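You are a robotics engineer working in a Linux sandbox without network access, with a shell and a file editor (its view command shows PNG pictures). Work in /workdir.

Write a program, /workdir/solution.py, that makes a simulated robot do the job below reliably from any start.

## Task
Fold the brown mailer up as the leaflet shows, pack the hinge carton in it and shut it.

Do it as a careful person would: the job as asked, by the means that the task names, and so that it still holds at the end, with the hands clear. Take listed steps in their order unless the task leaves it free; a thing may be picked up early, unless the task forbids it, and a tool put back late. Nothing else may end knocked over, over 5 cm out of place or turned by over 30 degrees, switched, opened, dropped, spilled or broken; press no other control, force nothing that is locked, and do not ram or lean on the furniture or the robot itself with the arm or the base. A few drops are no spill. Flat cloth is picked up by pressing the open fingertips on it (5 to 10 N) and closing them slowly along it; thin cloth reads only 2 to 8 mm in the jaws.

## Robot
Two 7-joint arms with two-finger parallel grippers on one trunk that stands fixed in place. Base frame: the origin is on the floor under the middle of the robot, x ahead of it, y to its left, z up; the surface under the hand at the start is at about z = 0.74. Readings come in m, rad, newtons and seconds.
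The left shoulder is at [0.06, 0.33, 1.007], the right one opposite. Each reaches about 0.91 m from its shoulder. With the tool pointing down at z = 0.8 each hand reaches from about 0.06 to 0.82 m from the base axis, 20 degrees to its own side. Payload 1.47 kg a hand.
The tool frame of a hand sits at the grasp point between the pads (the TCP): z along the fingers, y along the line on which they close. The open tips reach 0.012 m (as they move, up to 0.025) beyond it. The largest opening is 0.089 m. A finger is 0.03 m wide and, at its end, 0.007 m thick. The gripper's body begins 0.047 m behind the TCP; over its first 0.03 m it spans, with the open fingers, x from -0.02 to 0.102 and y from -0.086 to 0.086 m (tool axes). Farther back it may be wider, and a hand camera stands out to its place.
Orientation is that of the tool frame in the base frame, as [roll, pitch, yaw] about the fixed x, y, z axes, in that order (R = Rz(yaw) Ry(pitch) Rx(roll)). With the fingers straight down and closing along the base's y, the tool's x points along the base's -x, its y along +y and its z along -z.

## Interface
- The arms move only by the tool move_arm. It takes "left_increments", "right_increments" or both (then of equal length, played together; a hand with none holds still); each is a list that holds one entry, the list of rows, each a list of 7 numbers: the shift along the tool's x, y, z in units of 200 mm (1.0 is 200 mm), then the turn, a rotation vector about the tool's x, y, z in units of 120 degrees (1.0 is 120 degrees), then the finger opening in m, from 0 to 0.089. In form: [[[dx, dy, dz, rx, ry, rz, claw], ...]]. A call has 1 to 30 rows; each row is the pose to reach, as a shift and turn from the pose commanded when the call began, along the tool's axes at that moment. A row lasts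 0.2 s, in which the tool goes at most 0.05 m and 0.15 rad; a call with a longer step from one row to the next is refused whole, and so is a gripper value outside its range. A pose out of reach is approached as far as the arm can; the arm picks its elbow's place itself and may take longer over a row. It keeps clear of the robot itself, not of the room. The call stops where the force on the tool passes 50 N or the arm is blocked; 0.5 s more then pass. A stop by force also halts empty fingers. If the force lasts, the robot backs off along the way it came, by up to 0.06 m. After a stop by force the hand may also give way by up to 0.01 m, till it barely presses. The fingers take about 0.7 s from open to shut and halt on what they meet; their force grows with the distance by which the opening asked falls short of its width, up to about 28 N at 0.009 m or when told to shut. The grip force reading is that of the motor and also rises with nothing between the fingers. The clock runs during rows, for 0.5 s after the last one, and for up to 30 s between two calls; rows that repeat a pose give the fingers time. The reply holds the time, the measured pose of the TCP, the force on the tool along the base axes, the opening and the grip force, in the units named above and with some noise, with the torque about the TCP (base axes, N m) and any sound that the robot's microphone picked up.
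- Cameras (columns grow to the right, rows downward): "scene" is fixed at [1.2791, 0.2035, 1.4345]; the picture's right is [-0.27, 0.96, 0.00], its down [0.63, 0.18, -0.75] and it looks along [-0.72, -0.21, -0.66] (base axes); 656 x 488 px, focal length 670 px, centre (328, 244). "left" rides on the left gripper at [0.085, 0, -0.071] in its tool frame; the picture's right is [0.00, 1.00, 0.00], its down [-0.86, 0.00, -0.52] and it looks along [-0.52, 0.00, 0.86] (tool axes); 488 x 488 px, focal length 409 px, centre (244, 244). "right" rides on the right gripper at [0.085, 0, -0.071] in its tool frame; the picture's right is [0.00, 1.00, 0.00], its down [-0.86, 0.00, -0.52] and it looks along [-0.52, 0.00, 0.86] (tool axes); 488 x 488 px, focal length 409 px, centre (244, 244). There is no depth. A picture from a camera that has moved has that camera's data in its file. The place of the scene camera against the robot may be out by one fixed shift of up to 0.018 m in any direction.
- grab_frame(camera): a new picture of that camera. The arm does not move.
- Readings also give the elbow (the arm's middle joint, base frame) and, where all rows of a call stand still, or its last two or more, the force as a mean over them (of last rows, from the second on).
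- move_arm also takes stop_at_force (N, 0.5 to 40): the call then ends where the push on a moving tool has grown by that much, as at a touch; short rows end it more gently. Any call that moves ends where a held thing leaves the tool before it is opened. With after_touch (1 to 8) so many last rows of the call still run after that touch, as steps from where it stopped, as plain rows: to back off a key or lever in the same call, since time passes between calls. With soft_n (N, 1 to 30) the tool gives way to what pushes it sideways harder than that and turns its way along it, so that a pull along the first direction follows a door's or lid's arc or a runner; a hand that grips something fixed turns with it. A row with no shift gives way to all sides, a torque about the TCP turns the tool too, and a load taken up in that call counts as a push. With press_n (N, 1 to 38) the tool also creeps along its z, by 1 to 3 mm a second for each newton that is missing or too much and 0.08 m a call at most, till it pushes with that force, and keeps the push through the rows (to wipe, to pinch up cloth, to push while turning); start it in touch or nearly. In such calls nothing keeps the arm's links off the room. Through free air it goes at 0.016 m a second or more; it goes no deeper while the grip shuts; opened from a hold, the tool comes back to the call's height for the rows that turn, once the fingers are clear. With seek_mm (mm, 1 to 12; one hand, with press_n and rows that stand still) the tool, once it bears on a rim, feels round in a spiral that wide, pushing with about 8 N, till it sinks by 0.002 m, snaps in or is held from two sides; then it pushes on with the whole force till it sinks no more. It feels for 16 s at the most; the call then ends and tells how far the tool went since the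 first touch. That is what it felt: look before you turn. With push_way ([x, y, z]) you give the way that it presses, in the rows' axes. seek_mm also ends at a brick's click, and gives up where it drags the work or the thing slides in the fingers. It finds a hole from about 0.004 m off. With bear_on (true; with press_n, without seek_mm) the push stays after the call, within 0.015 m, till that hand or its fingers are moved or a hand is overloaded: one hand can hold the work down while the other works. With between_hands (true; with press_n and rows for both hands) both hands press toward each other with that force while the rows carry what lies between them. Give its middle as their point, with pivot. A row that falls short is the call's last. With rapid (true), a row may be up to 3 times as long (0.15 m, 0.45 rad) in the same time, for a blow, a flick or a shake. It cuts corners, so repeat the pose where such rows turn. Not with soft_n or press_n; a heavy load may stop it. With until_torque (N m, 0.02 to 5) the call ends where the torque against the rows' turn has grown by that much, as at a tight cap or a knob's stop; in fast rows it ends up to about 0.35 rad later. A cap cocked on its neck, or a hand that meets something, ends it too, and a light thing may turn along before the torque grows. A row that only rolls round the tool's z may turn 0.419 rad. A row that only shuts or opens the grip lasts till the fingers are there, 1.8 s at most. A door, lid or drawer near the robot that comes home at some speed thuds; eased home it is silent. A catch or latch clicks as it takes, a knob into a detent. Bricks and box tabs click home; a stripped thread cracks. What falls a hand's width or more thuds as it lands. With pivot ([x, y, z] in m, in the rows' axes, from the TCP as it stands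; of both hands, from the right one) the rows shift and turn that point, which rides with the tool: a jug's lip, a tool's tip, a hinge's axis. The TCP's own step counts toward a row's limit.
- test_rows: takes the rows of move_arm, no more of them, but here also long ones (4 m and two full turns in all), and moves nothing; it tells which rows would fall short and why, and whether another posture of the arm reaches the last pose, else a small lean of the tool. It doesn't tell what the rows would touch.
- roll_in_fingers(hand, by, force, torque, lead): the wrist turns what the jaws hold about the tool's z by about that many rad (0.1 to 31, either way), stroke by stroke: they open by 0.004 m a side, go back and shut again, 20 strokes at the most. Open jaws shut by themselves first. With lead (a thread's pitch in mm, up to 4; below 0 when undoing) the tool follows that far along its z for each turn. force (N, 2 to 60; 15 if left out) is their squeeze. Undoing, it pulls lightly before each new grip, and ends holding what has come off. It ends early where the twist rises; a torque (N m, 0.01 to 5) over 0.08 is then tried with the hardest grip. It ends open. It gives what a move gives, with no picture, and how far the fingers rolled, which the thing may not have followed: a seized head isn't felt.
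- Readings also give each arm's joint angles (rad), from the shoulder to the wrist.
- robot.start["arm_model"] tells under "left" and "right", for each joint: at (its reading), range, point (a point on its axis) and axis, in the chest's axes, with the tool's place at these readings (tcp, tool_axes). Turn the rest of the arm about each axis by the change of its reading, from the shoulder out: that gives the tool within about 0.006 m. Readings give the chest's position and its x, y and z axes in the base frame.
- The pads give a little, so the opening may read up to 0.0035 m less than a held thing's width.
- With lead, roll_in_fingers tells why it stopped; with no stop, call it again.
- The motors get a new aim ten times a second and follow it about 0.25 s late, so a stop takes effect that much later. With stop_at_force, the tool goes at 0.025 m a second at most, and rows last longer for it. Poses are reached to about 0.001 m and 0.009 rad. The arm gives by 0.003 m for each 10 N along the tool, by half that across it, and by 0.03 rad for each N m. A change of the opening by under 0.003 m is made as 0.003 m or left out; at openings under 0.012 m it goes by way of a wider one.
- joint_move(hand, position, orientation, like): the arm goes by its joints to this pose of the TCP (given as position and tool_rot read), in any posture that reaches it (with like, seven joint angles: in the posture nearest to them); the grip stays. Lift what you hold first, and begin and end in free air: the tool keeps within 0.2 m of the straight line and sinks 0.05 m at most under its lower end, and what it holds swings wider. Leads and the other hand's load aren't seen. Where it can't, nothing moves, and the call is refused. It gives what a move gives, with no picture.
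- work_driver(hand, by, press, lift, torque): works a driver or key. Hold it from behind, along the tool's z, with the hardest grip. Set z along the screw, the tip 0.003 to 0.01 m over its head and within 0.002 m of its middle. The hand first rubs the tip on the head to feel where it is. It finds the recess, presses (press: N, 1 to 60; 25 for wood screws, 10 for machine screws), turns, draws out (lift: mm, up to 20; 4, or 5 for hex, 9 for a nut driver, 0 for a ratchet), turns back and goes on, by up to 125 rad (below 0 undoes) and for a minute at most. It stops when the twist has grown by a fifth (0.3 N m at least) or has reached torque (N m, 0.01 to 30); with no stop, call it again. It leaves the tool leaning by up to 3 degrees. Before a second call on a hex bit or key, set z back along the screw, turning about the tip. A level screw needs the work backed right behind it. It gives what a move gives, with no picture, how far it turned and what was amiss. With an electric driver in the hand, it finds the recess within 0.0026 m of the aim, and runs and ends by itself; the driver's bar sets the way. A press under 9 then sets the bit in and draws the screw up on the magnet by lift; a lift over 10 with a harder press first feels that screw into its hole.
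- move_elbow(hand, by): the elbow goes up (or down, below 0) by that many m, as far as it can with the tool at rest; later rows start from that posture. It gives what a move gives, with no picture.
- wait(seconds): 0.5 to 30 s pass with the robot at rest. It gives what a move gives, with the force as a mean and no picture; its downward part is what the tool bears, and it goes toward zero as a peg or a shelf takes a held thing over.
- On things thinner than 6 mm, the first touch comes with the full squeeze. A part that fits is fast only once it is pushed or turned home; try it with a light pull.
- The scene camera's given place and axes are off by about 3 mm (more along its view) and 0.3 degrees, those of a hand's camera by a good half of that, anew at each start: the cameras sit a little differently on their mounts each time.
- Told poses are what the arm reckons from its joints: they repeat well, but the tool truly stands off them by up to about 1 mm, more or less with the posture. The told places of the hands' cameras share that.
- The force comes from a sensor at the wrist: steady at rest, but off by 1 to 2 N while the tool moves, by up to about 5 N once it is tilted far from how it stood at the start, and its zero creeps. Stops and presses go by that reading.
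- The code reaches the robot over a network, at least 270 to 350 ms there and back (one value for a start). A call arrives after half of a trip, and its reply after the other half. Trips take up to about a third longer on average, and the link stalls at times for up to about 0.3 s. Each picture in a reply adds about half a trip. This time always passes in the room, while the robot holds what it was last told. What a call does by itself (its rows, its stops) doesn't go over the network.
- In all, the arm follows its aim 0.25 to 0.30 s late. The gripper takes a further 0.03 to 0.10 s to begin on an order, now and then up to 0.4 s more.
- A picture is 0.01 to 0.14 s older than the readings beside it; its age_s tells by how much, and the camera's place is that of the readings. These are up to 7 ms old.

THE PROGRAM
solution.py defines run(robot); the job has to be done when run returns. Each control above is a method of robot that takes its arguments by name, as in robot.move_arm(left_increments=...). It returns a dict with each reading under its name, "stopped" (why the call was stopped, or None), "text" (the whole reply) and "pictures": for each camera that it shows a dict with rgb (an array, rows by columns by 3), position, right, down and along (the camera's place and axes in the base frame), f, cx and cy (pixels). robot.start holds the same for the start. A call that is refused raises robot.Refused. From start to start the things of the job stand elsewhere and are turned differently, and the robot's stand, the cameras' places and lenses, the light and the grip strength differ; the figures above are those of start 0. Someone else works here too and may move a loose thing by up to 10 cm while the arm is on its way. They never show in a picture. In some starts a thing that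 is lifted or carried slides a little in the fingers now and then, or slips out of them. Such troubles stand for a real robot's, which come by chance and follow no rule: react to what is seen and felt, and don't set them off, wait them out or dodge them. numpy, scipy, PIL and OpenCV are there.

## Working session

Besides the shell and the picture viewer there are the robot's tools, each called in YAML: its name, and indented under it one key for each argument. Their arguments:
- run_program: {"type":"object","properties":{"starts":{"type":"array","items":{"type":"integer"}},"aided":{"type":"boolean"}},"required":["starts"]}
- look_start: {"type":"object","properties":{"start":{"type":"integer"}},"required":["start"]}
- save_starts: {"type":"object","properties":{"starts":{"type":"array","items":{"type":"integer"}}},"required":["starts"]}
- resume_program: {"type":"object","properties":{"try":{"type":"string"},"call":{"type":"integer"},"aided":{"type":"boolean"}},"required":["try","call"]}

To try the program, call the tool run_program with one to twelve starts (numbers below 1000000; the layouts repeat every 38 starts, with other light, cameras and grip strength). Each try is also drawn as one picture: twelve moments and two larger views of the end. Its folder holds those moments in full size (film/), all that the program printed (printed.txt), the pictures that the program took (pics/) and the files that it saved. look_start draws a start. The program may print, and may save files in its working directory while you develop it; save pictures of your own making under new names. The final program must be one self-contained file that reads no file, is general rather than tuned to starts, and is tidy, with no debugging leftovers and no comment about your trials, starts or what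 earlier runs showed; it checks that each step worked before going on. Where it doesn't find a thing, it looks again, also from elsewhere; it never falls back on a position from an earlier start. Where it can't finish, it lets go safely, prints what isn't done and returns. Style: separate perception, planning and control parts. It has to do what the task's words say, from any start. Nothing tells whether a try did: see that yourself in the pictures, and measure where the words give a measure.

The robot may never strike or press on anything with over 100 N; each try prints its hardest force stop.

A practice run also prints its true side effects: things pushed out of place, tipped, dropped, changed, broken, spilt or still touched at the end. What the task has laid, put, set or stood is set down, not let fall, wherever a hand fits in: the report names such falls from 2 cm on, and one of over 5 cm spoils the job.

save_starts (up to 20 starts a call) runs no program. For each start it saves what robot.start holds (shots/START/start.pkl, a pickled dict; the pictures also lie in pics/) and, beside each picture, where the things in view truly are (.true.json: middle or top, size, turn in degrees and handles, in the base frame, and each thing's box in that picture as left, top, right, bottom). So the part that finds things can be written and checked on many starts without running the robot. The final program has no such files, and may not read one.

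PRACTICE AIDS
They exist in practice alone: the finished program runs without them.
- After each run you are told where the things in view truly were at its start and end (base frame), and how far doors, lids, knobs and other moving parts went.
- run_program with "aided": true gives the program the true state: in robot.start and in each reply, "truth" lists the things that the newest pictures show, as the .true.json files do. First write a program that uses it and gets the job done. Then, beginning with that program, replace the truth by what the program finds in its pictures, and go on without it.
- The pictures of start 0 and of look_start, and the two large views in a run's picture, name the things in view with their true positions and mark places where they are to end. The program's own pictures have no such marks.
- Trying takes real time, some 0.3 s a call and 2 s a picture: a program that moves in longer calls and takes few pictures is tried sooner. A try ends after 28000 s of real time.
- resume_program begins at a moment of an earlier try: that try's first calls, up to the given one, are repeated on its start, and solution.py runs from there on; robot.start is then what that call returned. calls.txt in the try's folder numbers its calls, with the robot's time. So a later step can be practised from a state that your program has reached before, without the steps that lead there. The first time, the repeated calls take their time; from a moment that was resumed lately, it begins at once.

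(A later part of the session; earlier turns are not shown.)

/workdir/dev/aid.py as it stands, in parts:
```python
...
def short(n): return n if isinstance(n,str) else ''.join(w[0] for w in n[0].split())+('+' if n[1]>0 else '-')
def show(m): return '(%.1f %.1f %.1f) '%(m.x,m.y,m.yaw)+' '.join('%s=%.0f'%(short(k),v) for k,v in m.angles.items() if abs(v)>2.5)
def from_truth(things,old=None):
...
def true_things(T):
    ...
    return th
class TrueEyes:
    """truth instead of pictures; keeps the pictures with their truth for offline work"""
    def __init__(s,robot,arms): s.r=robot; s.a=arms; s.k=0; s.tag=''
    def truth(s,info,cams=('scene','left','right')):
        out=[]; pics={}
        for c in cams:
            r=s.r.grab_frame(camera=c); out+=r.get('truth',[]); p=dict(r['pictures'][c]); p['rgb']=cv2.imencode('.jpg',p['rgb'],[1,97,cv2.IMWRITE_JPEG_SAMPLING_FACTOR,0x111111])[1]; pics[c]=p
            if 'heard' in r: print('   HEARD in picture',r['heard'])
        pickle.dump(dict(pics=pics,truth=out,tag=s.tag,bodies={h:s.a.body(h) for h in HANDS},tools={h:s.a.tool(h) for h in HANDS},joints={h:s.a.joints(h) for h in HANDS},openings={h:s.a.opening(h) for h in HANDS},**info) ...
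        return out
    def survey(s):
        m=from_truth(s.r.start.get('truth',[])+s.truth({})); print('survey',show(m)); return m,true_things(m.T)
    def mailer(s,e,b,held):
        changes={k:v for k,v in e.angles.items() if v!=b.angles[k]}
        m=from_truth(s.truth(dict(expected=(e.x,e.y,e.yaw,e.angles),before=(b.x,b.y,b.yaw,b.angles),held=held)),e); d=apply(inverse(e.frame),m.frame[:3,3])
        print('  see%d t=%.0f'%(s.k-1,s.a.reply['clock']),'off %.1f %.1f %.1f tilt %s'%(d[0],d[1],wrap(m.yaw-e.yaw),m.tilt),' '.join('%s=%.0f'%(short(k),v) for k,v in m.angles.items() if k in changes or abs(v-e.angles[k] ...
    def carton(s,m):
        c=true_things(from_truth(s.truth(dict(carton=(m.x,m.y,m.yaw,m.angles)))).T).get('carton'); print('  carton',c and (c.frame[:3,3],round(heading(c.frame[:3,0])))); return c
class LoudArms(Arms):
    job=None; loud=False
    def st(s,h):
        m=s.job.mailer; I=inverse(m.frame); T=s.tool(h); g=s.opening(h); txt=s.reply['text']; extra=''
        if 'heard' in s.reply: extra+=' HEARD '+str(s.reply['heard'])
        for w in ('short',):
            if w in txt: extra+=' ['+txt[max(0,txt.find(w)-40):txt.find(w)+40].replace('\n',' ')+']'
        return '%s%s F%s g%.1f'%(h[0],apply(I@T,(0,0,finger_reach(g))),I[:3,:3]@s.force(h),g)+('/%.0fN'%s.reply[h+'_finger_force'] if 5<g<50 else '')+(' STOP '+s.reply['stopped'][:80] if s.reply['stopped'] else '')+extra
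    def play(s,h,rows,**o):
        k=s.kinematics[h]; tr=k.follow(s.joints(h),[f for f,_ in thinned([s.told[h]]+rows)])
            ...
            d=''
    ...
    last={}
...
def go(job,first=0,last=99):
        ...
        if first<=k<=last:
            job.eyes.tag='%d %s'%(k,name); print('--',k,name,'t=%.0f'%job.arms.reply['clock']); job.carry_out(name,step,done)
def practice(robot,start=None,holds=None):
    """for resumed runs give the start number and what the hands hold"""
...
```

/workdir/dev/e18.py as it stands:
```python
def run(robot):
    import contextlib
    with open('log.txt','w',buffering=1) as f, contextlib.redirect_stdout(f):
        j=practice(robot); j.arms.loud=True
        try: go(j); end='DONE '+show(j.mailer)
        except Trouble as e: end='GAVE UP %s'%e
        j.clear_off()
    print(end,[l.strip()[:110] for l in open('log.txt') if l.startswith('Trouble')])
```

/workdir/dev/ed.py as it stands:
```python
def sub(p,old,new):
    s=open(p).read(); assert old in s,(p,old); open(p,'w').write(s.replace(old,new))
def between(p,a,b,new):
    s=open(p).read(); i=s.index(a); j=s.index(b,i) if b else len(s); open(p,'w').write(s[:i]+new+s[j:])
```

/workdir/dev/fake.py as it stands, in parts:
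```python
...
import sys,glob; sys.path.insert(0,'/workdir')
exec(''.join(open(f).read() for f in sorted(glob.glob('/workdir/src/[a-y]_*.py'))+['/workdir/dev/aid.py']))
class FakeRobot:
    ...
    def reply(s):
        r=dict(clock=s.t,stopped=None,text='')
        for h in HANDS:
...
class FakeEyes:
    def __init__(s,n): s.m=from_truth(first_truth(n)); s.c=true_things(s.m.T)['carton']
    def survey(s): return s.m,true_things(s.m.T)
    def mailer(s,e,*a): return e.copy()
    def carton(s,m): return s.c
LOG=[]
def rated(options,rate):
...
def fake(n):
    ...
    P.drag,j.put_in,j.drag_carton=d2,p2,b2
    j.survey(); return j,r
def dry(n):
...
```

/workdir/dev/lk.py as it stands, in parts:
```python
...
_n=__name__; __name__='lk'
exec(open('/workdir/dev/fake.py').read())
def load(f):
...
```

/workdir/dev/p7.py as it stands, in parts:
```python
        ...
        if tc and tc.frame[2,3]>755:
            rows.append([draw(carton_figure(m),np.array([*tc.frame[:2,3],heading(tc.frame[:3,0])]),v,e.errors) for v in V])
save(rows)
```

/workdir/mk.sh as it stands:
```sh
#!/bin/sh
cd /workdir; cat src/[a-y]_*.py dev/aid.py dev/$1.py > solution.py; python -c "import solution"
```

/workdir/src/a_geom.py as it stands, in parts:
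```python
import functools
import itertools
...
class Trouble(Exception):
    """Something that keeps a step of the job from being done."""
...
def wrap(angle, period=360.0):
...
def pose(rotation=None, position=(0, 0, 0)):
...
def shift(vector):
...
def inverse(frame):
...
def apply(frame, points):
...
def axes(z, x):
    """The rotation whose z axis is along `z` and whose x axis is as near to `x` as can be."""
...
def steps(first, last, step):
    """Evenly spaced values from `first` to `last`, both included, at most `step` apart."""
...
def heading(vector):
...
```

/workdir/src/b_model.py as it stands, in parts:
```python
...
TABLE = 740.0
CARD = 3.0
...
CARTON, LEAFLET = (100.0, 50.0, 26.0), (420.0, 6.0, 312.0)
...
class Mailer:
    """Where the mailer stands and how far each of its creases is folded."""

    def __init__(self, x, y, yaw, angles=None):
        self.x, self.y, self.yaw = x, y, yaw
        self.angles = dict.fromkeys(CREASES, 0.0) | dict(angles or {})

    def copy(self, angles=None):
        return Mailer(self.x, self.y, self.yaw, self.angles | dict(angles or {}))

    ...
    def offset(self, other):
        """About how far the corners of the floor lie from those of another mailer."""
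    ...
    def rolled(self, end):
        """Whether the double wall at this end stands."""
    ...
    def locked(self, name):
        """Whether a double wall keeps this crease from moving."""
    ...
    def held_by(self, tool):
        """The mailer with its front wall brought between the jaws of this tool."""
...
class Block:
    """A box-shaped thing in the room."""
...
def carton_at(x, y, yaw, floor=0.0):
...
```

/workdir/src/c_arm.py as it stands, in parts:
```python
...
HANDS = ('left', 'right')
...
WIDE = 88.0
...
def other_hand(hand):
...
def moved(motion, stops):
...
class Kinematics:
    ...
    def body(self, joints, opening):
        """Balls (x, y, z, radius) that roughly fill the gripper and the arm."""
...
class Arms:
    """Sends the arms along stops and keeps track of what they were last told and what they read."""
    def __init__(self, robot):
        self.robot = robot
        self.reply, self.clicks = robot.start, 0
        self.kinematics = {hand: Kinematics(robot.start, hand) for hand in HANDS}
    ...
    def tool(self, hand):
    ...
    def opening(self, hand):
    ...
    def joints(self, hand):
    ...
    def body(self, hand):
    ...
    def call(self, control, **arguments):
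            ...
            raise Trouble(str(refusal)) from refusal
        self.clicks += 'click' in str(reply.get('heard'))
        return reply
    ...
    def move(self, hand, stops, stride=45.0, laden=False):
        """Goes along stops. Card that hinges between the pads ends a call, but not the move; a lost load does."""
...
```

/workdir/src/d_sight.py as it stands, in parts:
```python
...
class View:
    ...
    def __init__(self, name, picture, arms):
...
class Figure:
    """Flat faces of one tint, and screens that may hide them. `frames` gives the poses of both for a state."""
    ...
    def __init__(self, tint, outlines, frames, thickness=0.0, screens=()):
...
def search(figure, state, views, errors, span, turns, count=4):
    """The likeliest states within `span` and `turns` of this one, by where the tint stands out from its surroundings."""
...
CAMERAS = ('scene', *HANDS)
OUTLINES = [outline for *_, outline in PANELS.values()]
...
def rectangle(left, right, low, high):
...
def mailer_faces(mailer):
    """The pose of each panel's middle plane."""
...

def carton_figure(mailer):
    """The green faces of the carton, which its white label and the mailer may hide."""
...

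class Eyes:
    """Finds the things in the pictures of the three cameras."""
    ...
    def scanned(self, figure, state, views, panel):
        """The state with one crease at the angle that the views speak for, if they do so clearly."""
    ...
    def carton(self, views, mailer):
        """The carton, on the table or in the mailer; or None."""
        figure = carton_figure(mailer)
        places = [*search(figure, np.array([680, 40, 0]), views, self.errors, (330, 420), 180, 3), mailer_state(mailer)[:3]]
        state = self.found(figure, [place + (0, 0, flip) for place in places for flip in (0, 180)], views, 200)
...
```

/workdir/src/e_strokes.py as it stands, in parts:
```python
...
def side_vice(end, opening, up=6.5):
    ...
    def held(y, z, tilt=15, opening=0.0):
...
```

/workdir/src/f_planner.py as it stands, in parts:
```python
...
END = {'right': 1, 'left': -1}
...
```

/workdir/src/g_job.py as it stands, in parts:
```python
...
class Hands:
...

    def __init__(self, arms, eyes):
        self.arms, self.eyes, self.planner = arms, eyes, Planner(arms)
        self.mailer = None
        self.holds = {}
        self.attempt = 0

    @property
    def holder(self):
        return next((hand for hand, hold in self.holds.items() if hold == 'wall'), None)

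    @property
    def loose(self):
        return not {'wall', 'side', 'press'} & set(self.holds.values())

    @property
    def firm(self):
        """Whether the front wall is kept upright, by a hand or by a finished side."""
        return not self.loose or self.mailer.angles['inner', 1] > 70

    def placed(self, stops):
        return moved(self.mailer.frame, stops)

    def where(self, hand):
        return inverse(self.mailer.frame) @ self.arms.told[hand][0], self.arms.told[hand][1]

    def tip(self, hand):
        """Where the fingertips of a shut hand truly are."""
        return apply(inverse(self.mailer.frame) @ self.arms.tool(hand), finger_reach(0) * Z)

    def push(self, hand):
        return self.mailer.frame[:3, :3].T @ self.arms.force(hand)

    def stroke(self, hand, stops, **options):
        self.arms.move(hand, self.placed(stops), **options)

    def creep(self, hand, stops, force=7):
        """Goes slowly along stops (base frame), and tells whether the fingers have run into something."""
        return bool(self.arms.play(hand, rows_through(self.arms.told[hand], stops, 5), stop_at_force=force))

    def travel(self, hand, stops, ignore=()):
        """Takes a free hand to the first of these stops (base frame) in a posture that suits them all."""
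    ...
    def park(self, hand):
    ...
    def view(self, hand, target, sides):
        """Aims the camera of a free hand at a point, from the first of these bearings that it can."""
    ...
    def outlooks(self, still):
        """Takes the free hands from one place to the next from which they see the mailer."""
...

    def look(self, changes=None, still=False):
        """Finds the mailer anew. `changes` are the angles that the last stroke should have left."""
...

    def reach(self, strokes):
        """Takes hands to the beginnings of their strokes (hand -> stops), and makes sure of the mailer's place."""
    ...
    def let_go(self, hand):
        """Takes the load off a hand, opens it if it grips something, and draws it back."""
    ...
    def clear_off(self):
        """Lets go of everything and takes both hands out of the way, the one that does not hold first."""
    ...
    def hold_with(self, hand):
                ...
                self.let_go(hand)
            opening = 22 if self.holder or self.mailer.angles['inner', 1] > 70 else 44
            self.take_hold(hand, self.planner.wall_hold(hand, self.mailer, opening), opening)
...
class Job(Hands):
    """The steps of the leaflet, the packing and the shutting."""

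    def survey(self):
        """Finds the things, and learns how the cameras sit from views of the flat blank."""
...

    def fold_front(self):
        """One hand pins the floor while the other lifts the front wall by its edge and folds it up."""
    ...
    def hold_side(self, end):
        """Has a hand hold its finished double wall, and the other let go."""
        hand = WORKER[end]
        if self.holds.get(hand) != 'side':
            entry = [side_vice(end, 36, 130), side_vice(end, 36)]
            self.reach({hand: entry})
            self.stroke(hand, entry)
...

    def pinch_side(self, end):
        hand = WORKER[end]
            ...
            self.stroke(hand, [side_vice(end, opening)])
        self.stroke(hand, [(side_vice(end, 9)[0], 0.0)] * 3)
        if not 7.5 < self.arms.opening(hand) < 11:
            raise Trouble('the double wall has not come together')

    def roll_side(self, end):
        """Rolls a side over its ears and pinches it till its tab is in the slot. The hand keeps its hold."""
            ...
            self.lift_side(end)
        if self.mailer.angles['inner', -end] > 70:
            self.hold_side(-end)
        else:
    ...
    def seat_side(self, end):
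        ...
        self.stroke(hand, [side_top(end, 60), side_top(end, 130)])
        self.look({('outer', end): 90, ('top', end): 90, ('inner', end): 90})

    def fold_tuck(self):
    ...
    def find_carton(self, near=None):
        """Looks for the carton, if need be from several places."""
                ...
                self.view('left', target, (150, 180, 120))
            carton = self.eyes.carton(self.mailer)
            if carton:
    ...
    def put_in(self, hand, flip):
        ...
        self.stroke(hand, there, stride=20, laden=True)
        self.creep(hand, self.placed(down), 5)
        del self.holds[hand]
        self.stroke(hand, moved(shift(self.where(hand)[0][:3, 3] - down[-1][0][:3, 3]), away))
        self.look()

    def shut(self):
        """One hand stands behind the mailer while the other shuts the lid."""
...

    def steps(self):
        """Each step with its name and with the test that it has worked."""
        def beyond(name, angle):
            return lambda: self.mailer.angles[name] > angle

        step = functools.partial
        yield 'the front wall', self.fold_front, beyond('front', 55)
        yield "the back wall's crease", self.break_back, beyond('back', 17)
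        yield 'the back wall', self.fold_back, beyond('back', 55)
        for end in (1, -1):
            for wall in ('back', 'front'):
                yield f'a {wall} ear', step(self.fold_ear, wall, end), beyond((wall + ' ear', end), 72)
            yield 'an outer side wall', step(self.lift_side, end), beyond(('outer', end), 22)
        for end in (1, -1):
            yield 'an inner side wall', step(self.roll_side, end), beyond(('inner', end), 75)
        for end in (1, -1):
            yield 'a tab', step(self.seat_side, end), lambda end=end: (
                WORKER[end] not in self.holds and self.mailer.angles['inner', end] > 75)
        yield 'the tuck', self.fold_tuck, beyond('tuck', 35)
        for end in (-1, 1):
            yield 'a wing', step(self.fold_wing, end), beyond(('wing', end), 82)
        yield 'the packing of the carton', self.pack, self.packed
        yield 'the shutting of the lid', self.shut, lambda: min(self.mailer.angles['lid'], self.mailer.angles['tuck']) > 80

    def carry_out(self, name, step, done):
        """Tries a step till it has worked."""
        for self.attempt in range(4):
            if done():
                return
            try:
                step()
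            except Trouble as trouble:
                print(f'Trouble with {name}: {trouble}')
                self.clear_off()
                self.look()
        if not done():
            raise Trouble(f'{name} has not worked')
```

View /workdir/pics/m.png

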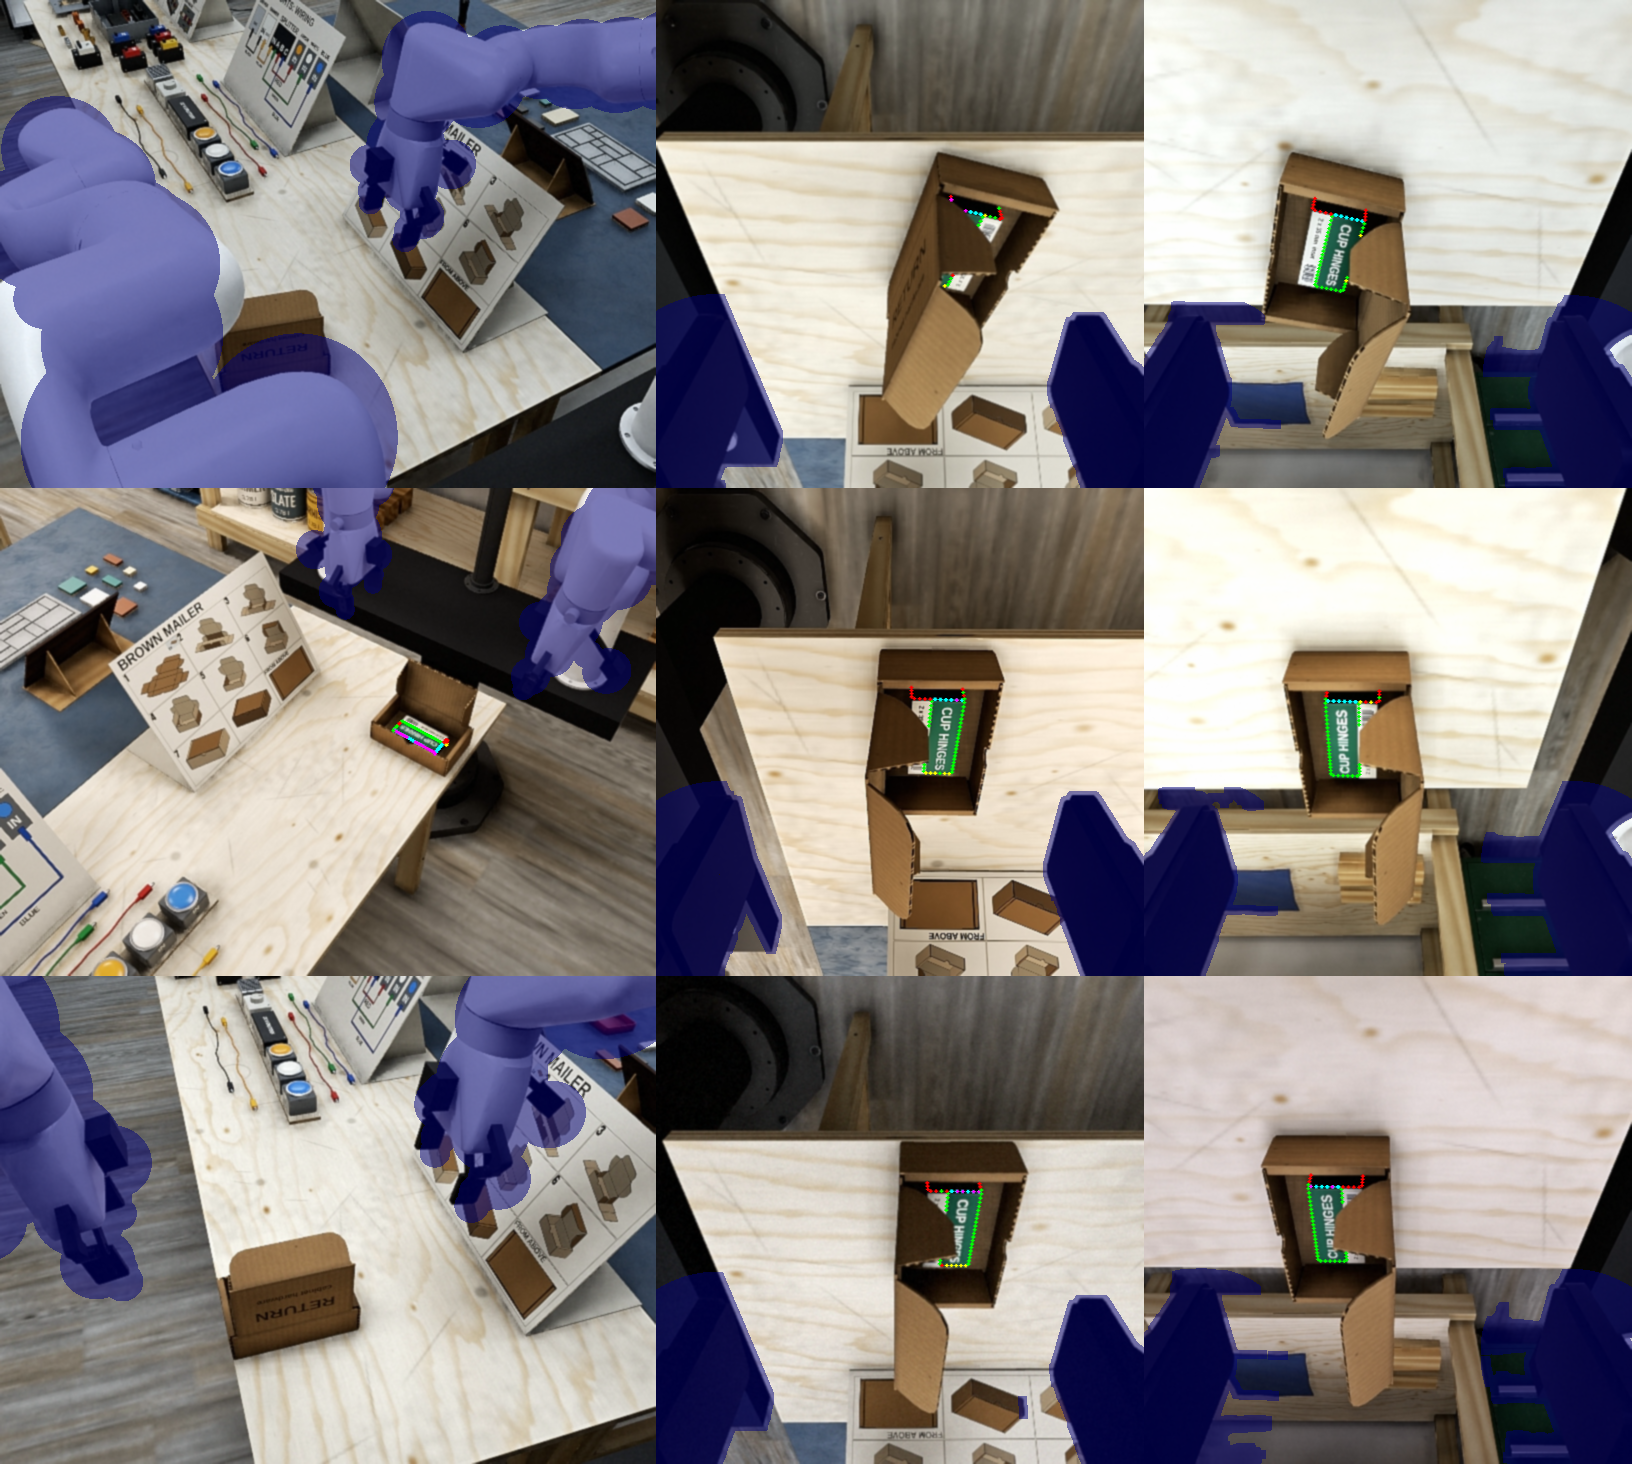

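```bash
cd /workdir; python - <<'EOF'
exec(open('dev/ed.py').read())
D='src/d_sight.py'
between(D,"def carton_figure(","class Eyes:",'''def carton_figure(mailer, packed):
    """The green faces of the carton, which its white label and the mailer may hide. In the mailer its sides are black."""
    long, wide, high = np.array(CARTON) / 2
    sides = [] if packed else [(X, wide), (-X, wide), (Y, long), (-Y, long)]
    top, panels = shift(high * Z), mailer_faces(mailer)
    faces = np.array([top, *(pose(axes(way, np.cross(Z, way)), way * (long, wide, 0)) for way, _ in sides), top])
    outlines = [rectangle(-long, long, -6, wide), *(rectangle(-half, half, -high, high) for _, half in sides)]
    return Figure('green', outlines, lambda state: np.array([*carton_at(*state, CARD * packed).frame @ faces, *panels]), 0.0,
                  [rectangle(-long, long, -wide, -6), *OUTLINES])


''')
between(D,"        figure = carton_figure(mailer)\n",None,'''        for packed, middle, span, length in ((True, (mailer.x, mailer.y), (36, 36), 120), (False, (680, 40), (330, 420), 200)):
            figure = carton_figure(mailer, packed)
            places = search(figure, np.array([*middle, 0]), views, self.errors, span, 180, 3)
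            state = self.found(figure, [place + (0, 0, flip) for place in places for flip in (0, 180)], views, length)
            if state is not None:
                return carton_at(*state, CARD * packed)
        return None
''')
C='src/c_arm.py'
sub(C,"self.reply, self.clicks = robot.start, 0","self.reply, self.clicked = robot.start, False")
sub(C,"self.clicks += 'click'","self.clicked |= 'click'")
G='src/g_job.py'
sub(G,"""        self.holds = {}
        self.attempt = 0
""","""        self.holds = {}
""")
sub(G,"return not self.loose or self.mailer.angles['inner', 1] > 70","return not self.loose or self.mailer.locked('front')")
sub(G,"opening = 22 if self.holder or self.mailer.angles['inner', 1] > 70 else 44","opening = 22 if self.holder or self.mailer.locked('front') else 44")
between(G,"    def look(self","    def reach(",'''    def held(self, mailer):
        """A mailer that has been seen, set right by where the hand on its front wall is."""
        if not self.holder:
            return mailer
        felt = mailer.held_by(self.arms.tool(self.holder))
        return felt if felt.offset(mailer) < 8 else mailer

    def look(self, changes=(), still=False):
        """Finds the mailer anew. `changes` are the angles that the last stroke should have left."""
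        if self.holder and self.arms.opening(self.holder) < 0.3:
            self.let_go(self.holder)
        before, self.mailer = self.mailer, self.held(self.mailer.copy(changes))
        for _ in self.outlooks(still):
            found = self.eyes.mailer(self.eyes.views(), self.mailer, changes, bool(self.holder))
            if found:
                self.mailer = self.held(found)
                return
        self.mailer = before
        raise Trouble('the mailer is not to be seen')

    def check_place(self):
        """A mailer that no hand holds may have been moved."""
        planned = self.mailer
        self.look(still=True)
        if planned.offset(self.mailer) > 25:
            raise Trouble('the mailer has been moved')
        if planned.offset(self.mailer) < 5:
            self.mailer = planned

''')
sub('src/b_model.py',"def copy(self, angles=None):\n        return Mailer(self.x, self.y, self.yaw, self.angles | dict(angles or {}))","def copy(self, angles=()):\n        return Mailer(self.x, self.y, self.yaw, self.angles | dict(angles))")
sub('src/b_model.py',"yaw, angles=None):","yaw, angles=()):")
sub('src/b_model.py',"| dict(angles or {})","| dict(angles)")
between(G,"    def survey(self):","    def fold_front(",'''    def __init__(self, arms, eyes):
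        super().__init__(arms, eyes)
        self.attempt = 0
        self.latched, self.pressed = set(), []

    def find_blank(self):
        """Looks for the leaflet and the blank from high above the table, and gives the views that show them."""
        starts = {hand: self.arms.tool(hand) for hand in HANDS}
        for back, out in ((0, 0), (110, 0), (0, 110), (-70, 50)):
            for hand, frame in starts.items():
                above = shift(max(0, TABLE + 380 - frame[2, 3]) * Z) @ frame
                way = [above] * (not back + out) + [shift((-back, -END[hand] * out, 0)) @ above]
                self.arms.move(hand, [(one, WIDE) for one in way])
            views = self.eyes.views()
            leaflet, self.mailer = self.eyes.leaflet(views), self.eyes.blank(views)
            if leaflet and self.mailer:
                self.planner.things['leaflet'] = leaflet
                return views
        self.mailer = None
        raise Trouble('the blank and the leaflet are not to be seen')

    def circle(self):
        """Views of the blank from opposite sides with each hand, or None if it has been moved meanwhile."""
        views = []
        for hand in HANDS:
            self.park(other_hand(hand))
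            for sides in ((-90, -60, -120), (90, 60, 120)):
                with contextlib.suppress(Trouble):
                    self.view(hand, self.mailer.frame[:3, 3], [-END[hand] * side for side in sides])
                views += self.eyes.views(('scene', hand))
                planned, self.mailer = self.mailer, self.eyes.blank(views[-2:], self.mailer) or self.mailer
                if planned.offset(self.mailer) > 15:
                    return None
        return views

    def survey(self):
        """Finds the things, and learns how the cameras sit from views of the flat blank."""
        first = self.find_blank()
        around = self.circle()
        views = first + around if around else self.circle()
        if not views:
            raise Trouble('the blank does not lie still')
        self.mailer = self.eyes.calibrate(self.mailer, views)
        self.planner.things['leaflet'] = self.eyes.leaflet(views)
        with contextlib.suppress(Trouble):
            self.planner.things['carton'] = self.eyes.carton(first, self.mailer) or self.find_carton()

''')
sub('src/a_geom.py',"import functools","import contextlib\nimport functools")
sub(G,"carton = self.eyes.carton(self.mailer)","carton = self.eyes.carton(self.eyes.views(), self.mailer)")
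sub(G,"""        self.stroke(hand, [(side_vice(end, 9)[0], 0.0)] * 3)
""","""        self.stroke(hand, [(side_vice(end, 9)[0], 0.0)] * 3)
        self.listen(end)
""")
sub(G,"    def pinch_side(self, end):",'''    def listen(self, end):
        """A tab clicks as it drops into its slot."""
        if self.arms.clicked:
            self.latched.add(end)
        self.arms.clicked = False

    def pinch_side(self, end):''')
sub(G,"""        if self.mailer.angles['inner', -end] > 70:
""","""        self.latched.discard(end)
        if self.mailer.rolled(-end):
""")
sub(G,"""        if self.holds.get(hand) != 'side':
            self.hold_side(end)
        loose""","""        if not self.mailer.rolled(end):
            self.roll_side(end)
        if self.holds.get(hand) != 'side':
            self.hold_side(end)
        loose""")
sub(G,"""        self.look({('outer', end): 90, ('top', end): 90, ('inner', end): 90})
""","""        self.listen(end)
        self.pressed.append(end)
        self.mailer = self.mailer.copy({('top', end): 91, ('inner', end): 88})
        self.look({('outer', end): 90})

    def seated(self, end):
        return self.mailer.rolled(end) and self.pressed.count(end) >= (1 if end in self.latched else 3)
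""")
sub(G,"""        self.creep(hand, self.placed(down), 5)
""","""        self.creep(hand, self.placed(down), 5)
        if self.where(hand)[0][2, 3] > down[-1][0][2, 3] + 8:
            self.stroke(hand, there[::-1], stride=20, laden=True)
            raise Trouble('the carton does not go down to the floor')
""")
between(G,"    def steps(self):",None,'''    def steps(self):
        """Each step with its name and with the test that it has worked."""
        def beyond(name, angle):
            return lambda: self.mailer.angles[name] > angle

        bound, sides = functools.partial, {1: 'right', -1: 'left'}
        yield 'front wall', self.fold_front, beyond('front', 55)
        yield "back wall's crease", self.break_back, beyond('back', 17)
        yield 'back wall', self.fold_back, beyond('back', 55)
        for end, side in sides.items():
            for wall in ('back', 'front'):
                yield f'{side} {wall} ear', bound(self.fold_ear, wall, end), beyond((wall + ' ear', end), 72)
            yield f'{side} outer wall', bound(self.lift_side, end), beyond(('outer', end), 22)
        for end, side in sides.items():
            yield f'{side} inner wall', bound(self.roll_side, end), lambda end=end: self.mailer.rolled(end)
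        for end, side in sides.items():
            yield f'{side} tab', bound(self.seat_side, end), bound(self.seated, end)
        yield 'tuck', self.fold_tuck, beyond('tuck', 35)
        for end in (-1, 1):
            yield f'{sides[end]} wing', bound(self.fold_wing, end), beyond(('wing', end), 82)
        yield 'packing', self.pack, self.packed
        yield 'shutting', self.shut, lambda: self.mailer.angles['lid'] > 82 and self.mailer.angles['tuck'] > 65

    def carry_out(self, name, step, done):
        """Tries a step till it has worked."""
        for self.attempt in range(4):
            if done():
                return
            try:
                step()
            except Trouble as trouble:
                print(f'Trouble with the {name}: {trouble}')
                self.clear_off()
                self.look()
        if not done():
            raise Trouble(f'the {name} has not worked')
''')
open('src/z_run.py','w').write('''

def run(robot):
    arms = Arms(robot)
    job = Job(arms, Eyes(arms))
    steps_left = list(job.steps())
    try:
        job.survey()
        while steps_left:
            job.carry_out(*steps_left[0])
            del steps_left[0]
        print('The mailer is folded, packed and shut.')
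    except Trouble as trouble:
        print(f'Giving up, as {trouble}. Not done:', ', '.join(name for name, _, _ in steps_left))
    finally:
        if job.mailer:
            with contextlib.suppress(Trouble):
                job.clear_off()
''')
# practice helpers: the real eyes, with the truth only logged
between('dev/aid.py',"class TrueEyes:","class LoudArms",'''class LoudEyes(Eyes):
    """the real eyes; logs them against the truth, if there is any, and keeps the pictures"""
    k=0; tag=''; true=None
    def views(s,names=CAMERAS):
        a=s.arms; a.truths=[]; a.pics={}; V=Eyes.views(s,names); pics={}
        for c,p in a.pics.items():
            p=dict(p); p['rgb']=cv2.imencode('.jpg',p['rgb'],[1,97,cv2.IMWRITE_JPEG_SAMPLING_FACTOR,0x111111])[1]; pics[c]=p
        s.rec=dict(pics=pics,truth=a.truths,tag=s.tag,bodies={h:a.body(h) for h in HANDS},tools={h:a.tool(h) for h in HANDS},joints={h:a.joints(h) for h in HANDS},openings={h:a.opening(h) for h in HANDS},errors=s.errors,doubts=s.doubts,leaflet=s.leaflet_state)
        s.k+=1; s.dump(); s.true=from_truth(a.truths,s.true); s.things=getattr(s,'things',{})|(true_things(s.true.T) if 'hinge carton' in s.true.T else {}); return V
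    def dump(s,**info): pickle.dump(s.rec|info,open('look%02d.pkl'%(s.k-1),'wb'))
    def diff(s,m):
        t=s.true; d=apply(inverse(t.frame),m.frame[:3,3]); return 'err %.1f %.1f %.1f'%(d[0],d[1],wrap(m.yaw-t.yaw)) if t.x else ''
    def refined(s,*a):
        r=Eyes.refined(s,*a); s.last='%.0f/%.2f/%.1f'%r[1:]; return r
    def calibrate(s,b,V):
        m=Eyes.calibrate(s,b,V); print('  calibrated',len(V),s.diff(m),s.errors,show(m)); return m
    def blank(s,V,near=None):
        m=Eyes.blank(s,V,near); print('  blank%d'%(s.k-1),m and s.diff(m),s.last); return m
    def mailer(s,V,e,changed,held):
        s.dump(expected=(e.x,e.y,e.yaw,e.angles),changed=list(changed),held=held); m=Eyes.mailer(s,V,e,changed,held); t=s.true
        if not m: print('  see%d NONE'%(s.k-1),s.last); return m
        print('  see%d t=%.0f'%(s.k-1,s.arms.reply['clock']),s.diff(m),s.last,' '.join('%s=%.0f'%(short(k),v)+('(%.0f)'%t.angles[k] if t.x else '') for k,v in m.angles.items() if k in changed or abs(v-e.angles[k])>4 or (t.x and abs(v-t.angles[k])>6)),'(%.0f %.0f %.0f)'%(m.x,m.y,m.yaw),'TILT %s'%t.tilt if t.tilt else ''); return m
    def carton(s,V,m):
        s.dump(carton=(m.x,m.y,m.yaw,m.angles)); c=Eyes.carton(s,V,m); t=s.things.get('carton'); f=lambda c:c and (c.frame[:3,3],round(heading(c.frame[:3,0])))
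        print('  carton%d'%(s.k-1),f(c),'true',f(t)); return c
''')
sub('dev/aid.py',"    job=None; loud=False\n","""    job=None; loud=False
    def picture(s,c):
        r=s.call(s.robot.grab_frame,camera=c); s.truths+=r.get('truth',[]); s.pics[c]=r['pictures'][c]
        if 'heard' in r: print('   HEARD in picture',r['heard'])
        return s.pics[c]
""")
between('dev/aid.py',"def practice(",None,'''def practice(robot,state=None):
    """for resumed runs give the state file written by the earlier try"""
    arms=LoudArms(robot) if state is None else None
    if state:
        d=pickle.load(open(state,'rb')); robot.start['arm_model']=d['model']; arms=LoudArms(robot)
    job=Job(arms,LoudEyes(arms)); arms.job=job
    if state:
        arms.told=d['told']; job.mailer=Mailer(*d['mailer']); job.holds=d['holds']; job.latched=d['latched']; job.pressed=d['pressed']; job.planner.things={k:Block(*v) for k,v in d['things'].items()}
        job.eyes.errors,job.eyes.doubts,job.eyes.leaflet_state=d['eyes']
    else: job.survey()
    return job
def keep(job,k):
    m=job.mailer; e=job.eyes
    pickle.dump(dict(model=job.arms.robot.start['arm_model'],told=job.arms.told,mailer=(m.x,m.y,m.yaw,m.angles),holds=job.holds,latched=job.latched,pressed=job.pressed,things={k:(v.frame,2*v.half) for k,v in job.planner.things.items()},eyes=(e.errors,e.doubts,e.leaflet_state),clock=job.arms.reply['clock']),open('state%02d.pkl'%k,'wb'))
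''')
sub('dev/aid.py',"job.eyes.tag='%d %s'%(k,name); print","keep(job,k); job.eyes.tag='%d %s'%(k,name); print")
sub('dev/fake.py',"""    def survey(s): return s.m,true_things(s.m.T)
    def mailer(s,e,*a): return e.copy()
    def carton(s,m): return s.c
""","""    def views(s,names=CAMERAS): return list(names)
    def leaflet(s,V): return true_things(s.m.T)['leaflet']
    def blank(s,V,near=None): return s.m
    def calibrate(s,b,V): return b
    def mailer(s,V,e,*a): return e.copy()
    def carton(s,V,m): return s.c
""")
sub('dev/fake.py',"r=dict(clock=s.t,stopped=None,text='')","r=dict(clock=s.t,stopped=None,text='',heard='click')")
sub('dev/fake.py',"    j.survey(); return j,r","    LOG.clear(); j.survey(); print('survey t=%.0f'%r.t,LOG,r.bad,end=' '); return j,r")
sub('dev/p7.py',"carton_figure(m)","carton_figure(m,True)")
EOF
export OMP_NUM_THREADS=1; python dev/p7.py 0 1 15 18 31 33 2>&1 | grep -e 756 -e None -e Error > /tmp/a.txt & python dev/fake.py 0 1 11 12 24 31 > /tmp/b.txt 2>&1; wait; cat /tmp/a.txt /tmp/b.txt
```

```text
0 30 [473.  84. 756.] [18.2 -6.1] -179.7 ['484/0.87/1.4', '484/0.87/1.4', '484/0.87/1.4']
1 31 [480. 231. 756.] [-19.2   0.3] -179.7 ['412/0.74/1.5', '411/0.73/1.5', '407/0.73/1.5']
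15 30 [478. 133. 756.] [-18.4   4.7] 179.7 ['409/0.77/1.6', '408/0.77/1.5', '249/0.55/3.1']
18 22 [822.  25. 753.] None ['35/0.06/16.3', '25/0.05/17.5', '16/0.03/22.4']
18 24 [701.  68. 753.] None ['30/0.14/16.9', '27/0.15/16.8', '25/0.16/16.0']
18 28 [478. 132. 756.] [-19.    4.7] -179.6 ['219/0.88/1.6', '218/0.87/1.7', '109/0.54/2.7']
31 32 [456. 140. 756.] [0.8 0.2] 0.5 ['585/0.85/1.3', '583/0.84/1.3', '322/0.54/2.0']
33 31 [468.  51. 756.] [18.1 -0.3] -179.7 ['379/0.97/1.4', '379/0.96/1.4', '376/0.96/1.4']
survey t=16 [] [] 0 t=525 jumps 71 cpu 9 0(587, 49, -4) 1(480, 81, -90) 3(480, 81, -105) 16['drag r lean 45 [-105.   77.]', 'drag r lean 30 [-105.   77.]', 'drag r lean 30 [-54.  40.]']
survey t=12 ['outlook:-inf', 'outlook:-inf'] [] 1 t=503 jumps 63 cpu 9 0(656, 236, -24) 1(480, 231, -90) 2(480, 231, -60) 3(480, 231, -90) 16['drag l lean 30 [-80. 103.]']
survey t=14 ['outlook:-inf', 'outlook:0.38'] [] 11 t=525 jumps 69 cpu 12 0(536, 232, 28) 1(520, 231, -90) 2(480, 231, -60) 3(480, 231, -105) 16['drag l lean 45 [-69. 110.]', 'drag l lean 30 [ -74. -107.]']
survey t=14 ['outlook:-inf'] [] 12 t=521 jumps 68 cpu 9 0(622, 167, -7) 1(480, 231, -105) 2(480, 231, -60) 3(480, 231, -90) 16['drag r lean 30 [-66. 112.]', 'drag l lean 30 [-66. 112.]']
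survey t=16 [] [] 24 t=516 jumps 68 cpu 7 0(566, 59, 1) 1(480, 81, -90) 3(480, 81, -105) 16['drag r lean 45 [-127.   28.]', 'drag r lean 30 [-53.  12.]']
survey t=15 ['outlook:-inf'] [] 31 t=525 jumps 70 cpu 14 0(615, 117, -9) 1(480, 138, -105) 2(480, 138, -90) 16['drag r lean 60 [-16.  53.]', 'drag r lean 60 [-93.  91.]', 'drag l lean 30 [-93.  91.]']
```

```bash
cd /workdir; python - <<'EOF'
exec(open('dev/ed.py').read())
G='src/g_job.py'
sub(G,"""                with contextlib.suppress(Trouble):
                    self.view(hand, self.mailer.frame[:3, 3], [-END[hand] * side for side in sides])
                views""","""                try:
                    self.view(hand, self.mailer.frame[:3, 3], [-END[hand] * side for side in sides])
                except Trouble:
                    continue
                views""")
sub(G,"((-90, -60, -120), (90, 60, 120))","((-90, -60, -120, -150), (90, 60, 120))")
sub(G,"views = first + around if around else self.circle()\n        if not views:","views = self.circle() if around is None else first + around\n        if not views:")
EOF
cat > final.sh <<'EOF'
#!/bin/sh
cd /workdir; cat src/[a-z]_*.py > solution.py; python -c "import solution"
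EOF
chmod +x final.sh; ./final.sh && ./mk.sh e18; cat dev/e18.py
```

```text
def run(robot):
    import contextlib
    with open('log.txt','w',buffering=1) as f, contextlib.redirect_stdout(f):
        j=practice(robot); j.arms.loud=True
        try: go(j); end='DONE '+show(j.mailer)
        except Trouble as e: end='GAVE UP %s'%e
        j.clear_off()
    print(end,[l.strip()[:110] for l in open('log.txt') if l.startswith('Trouble')])
```

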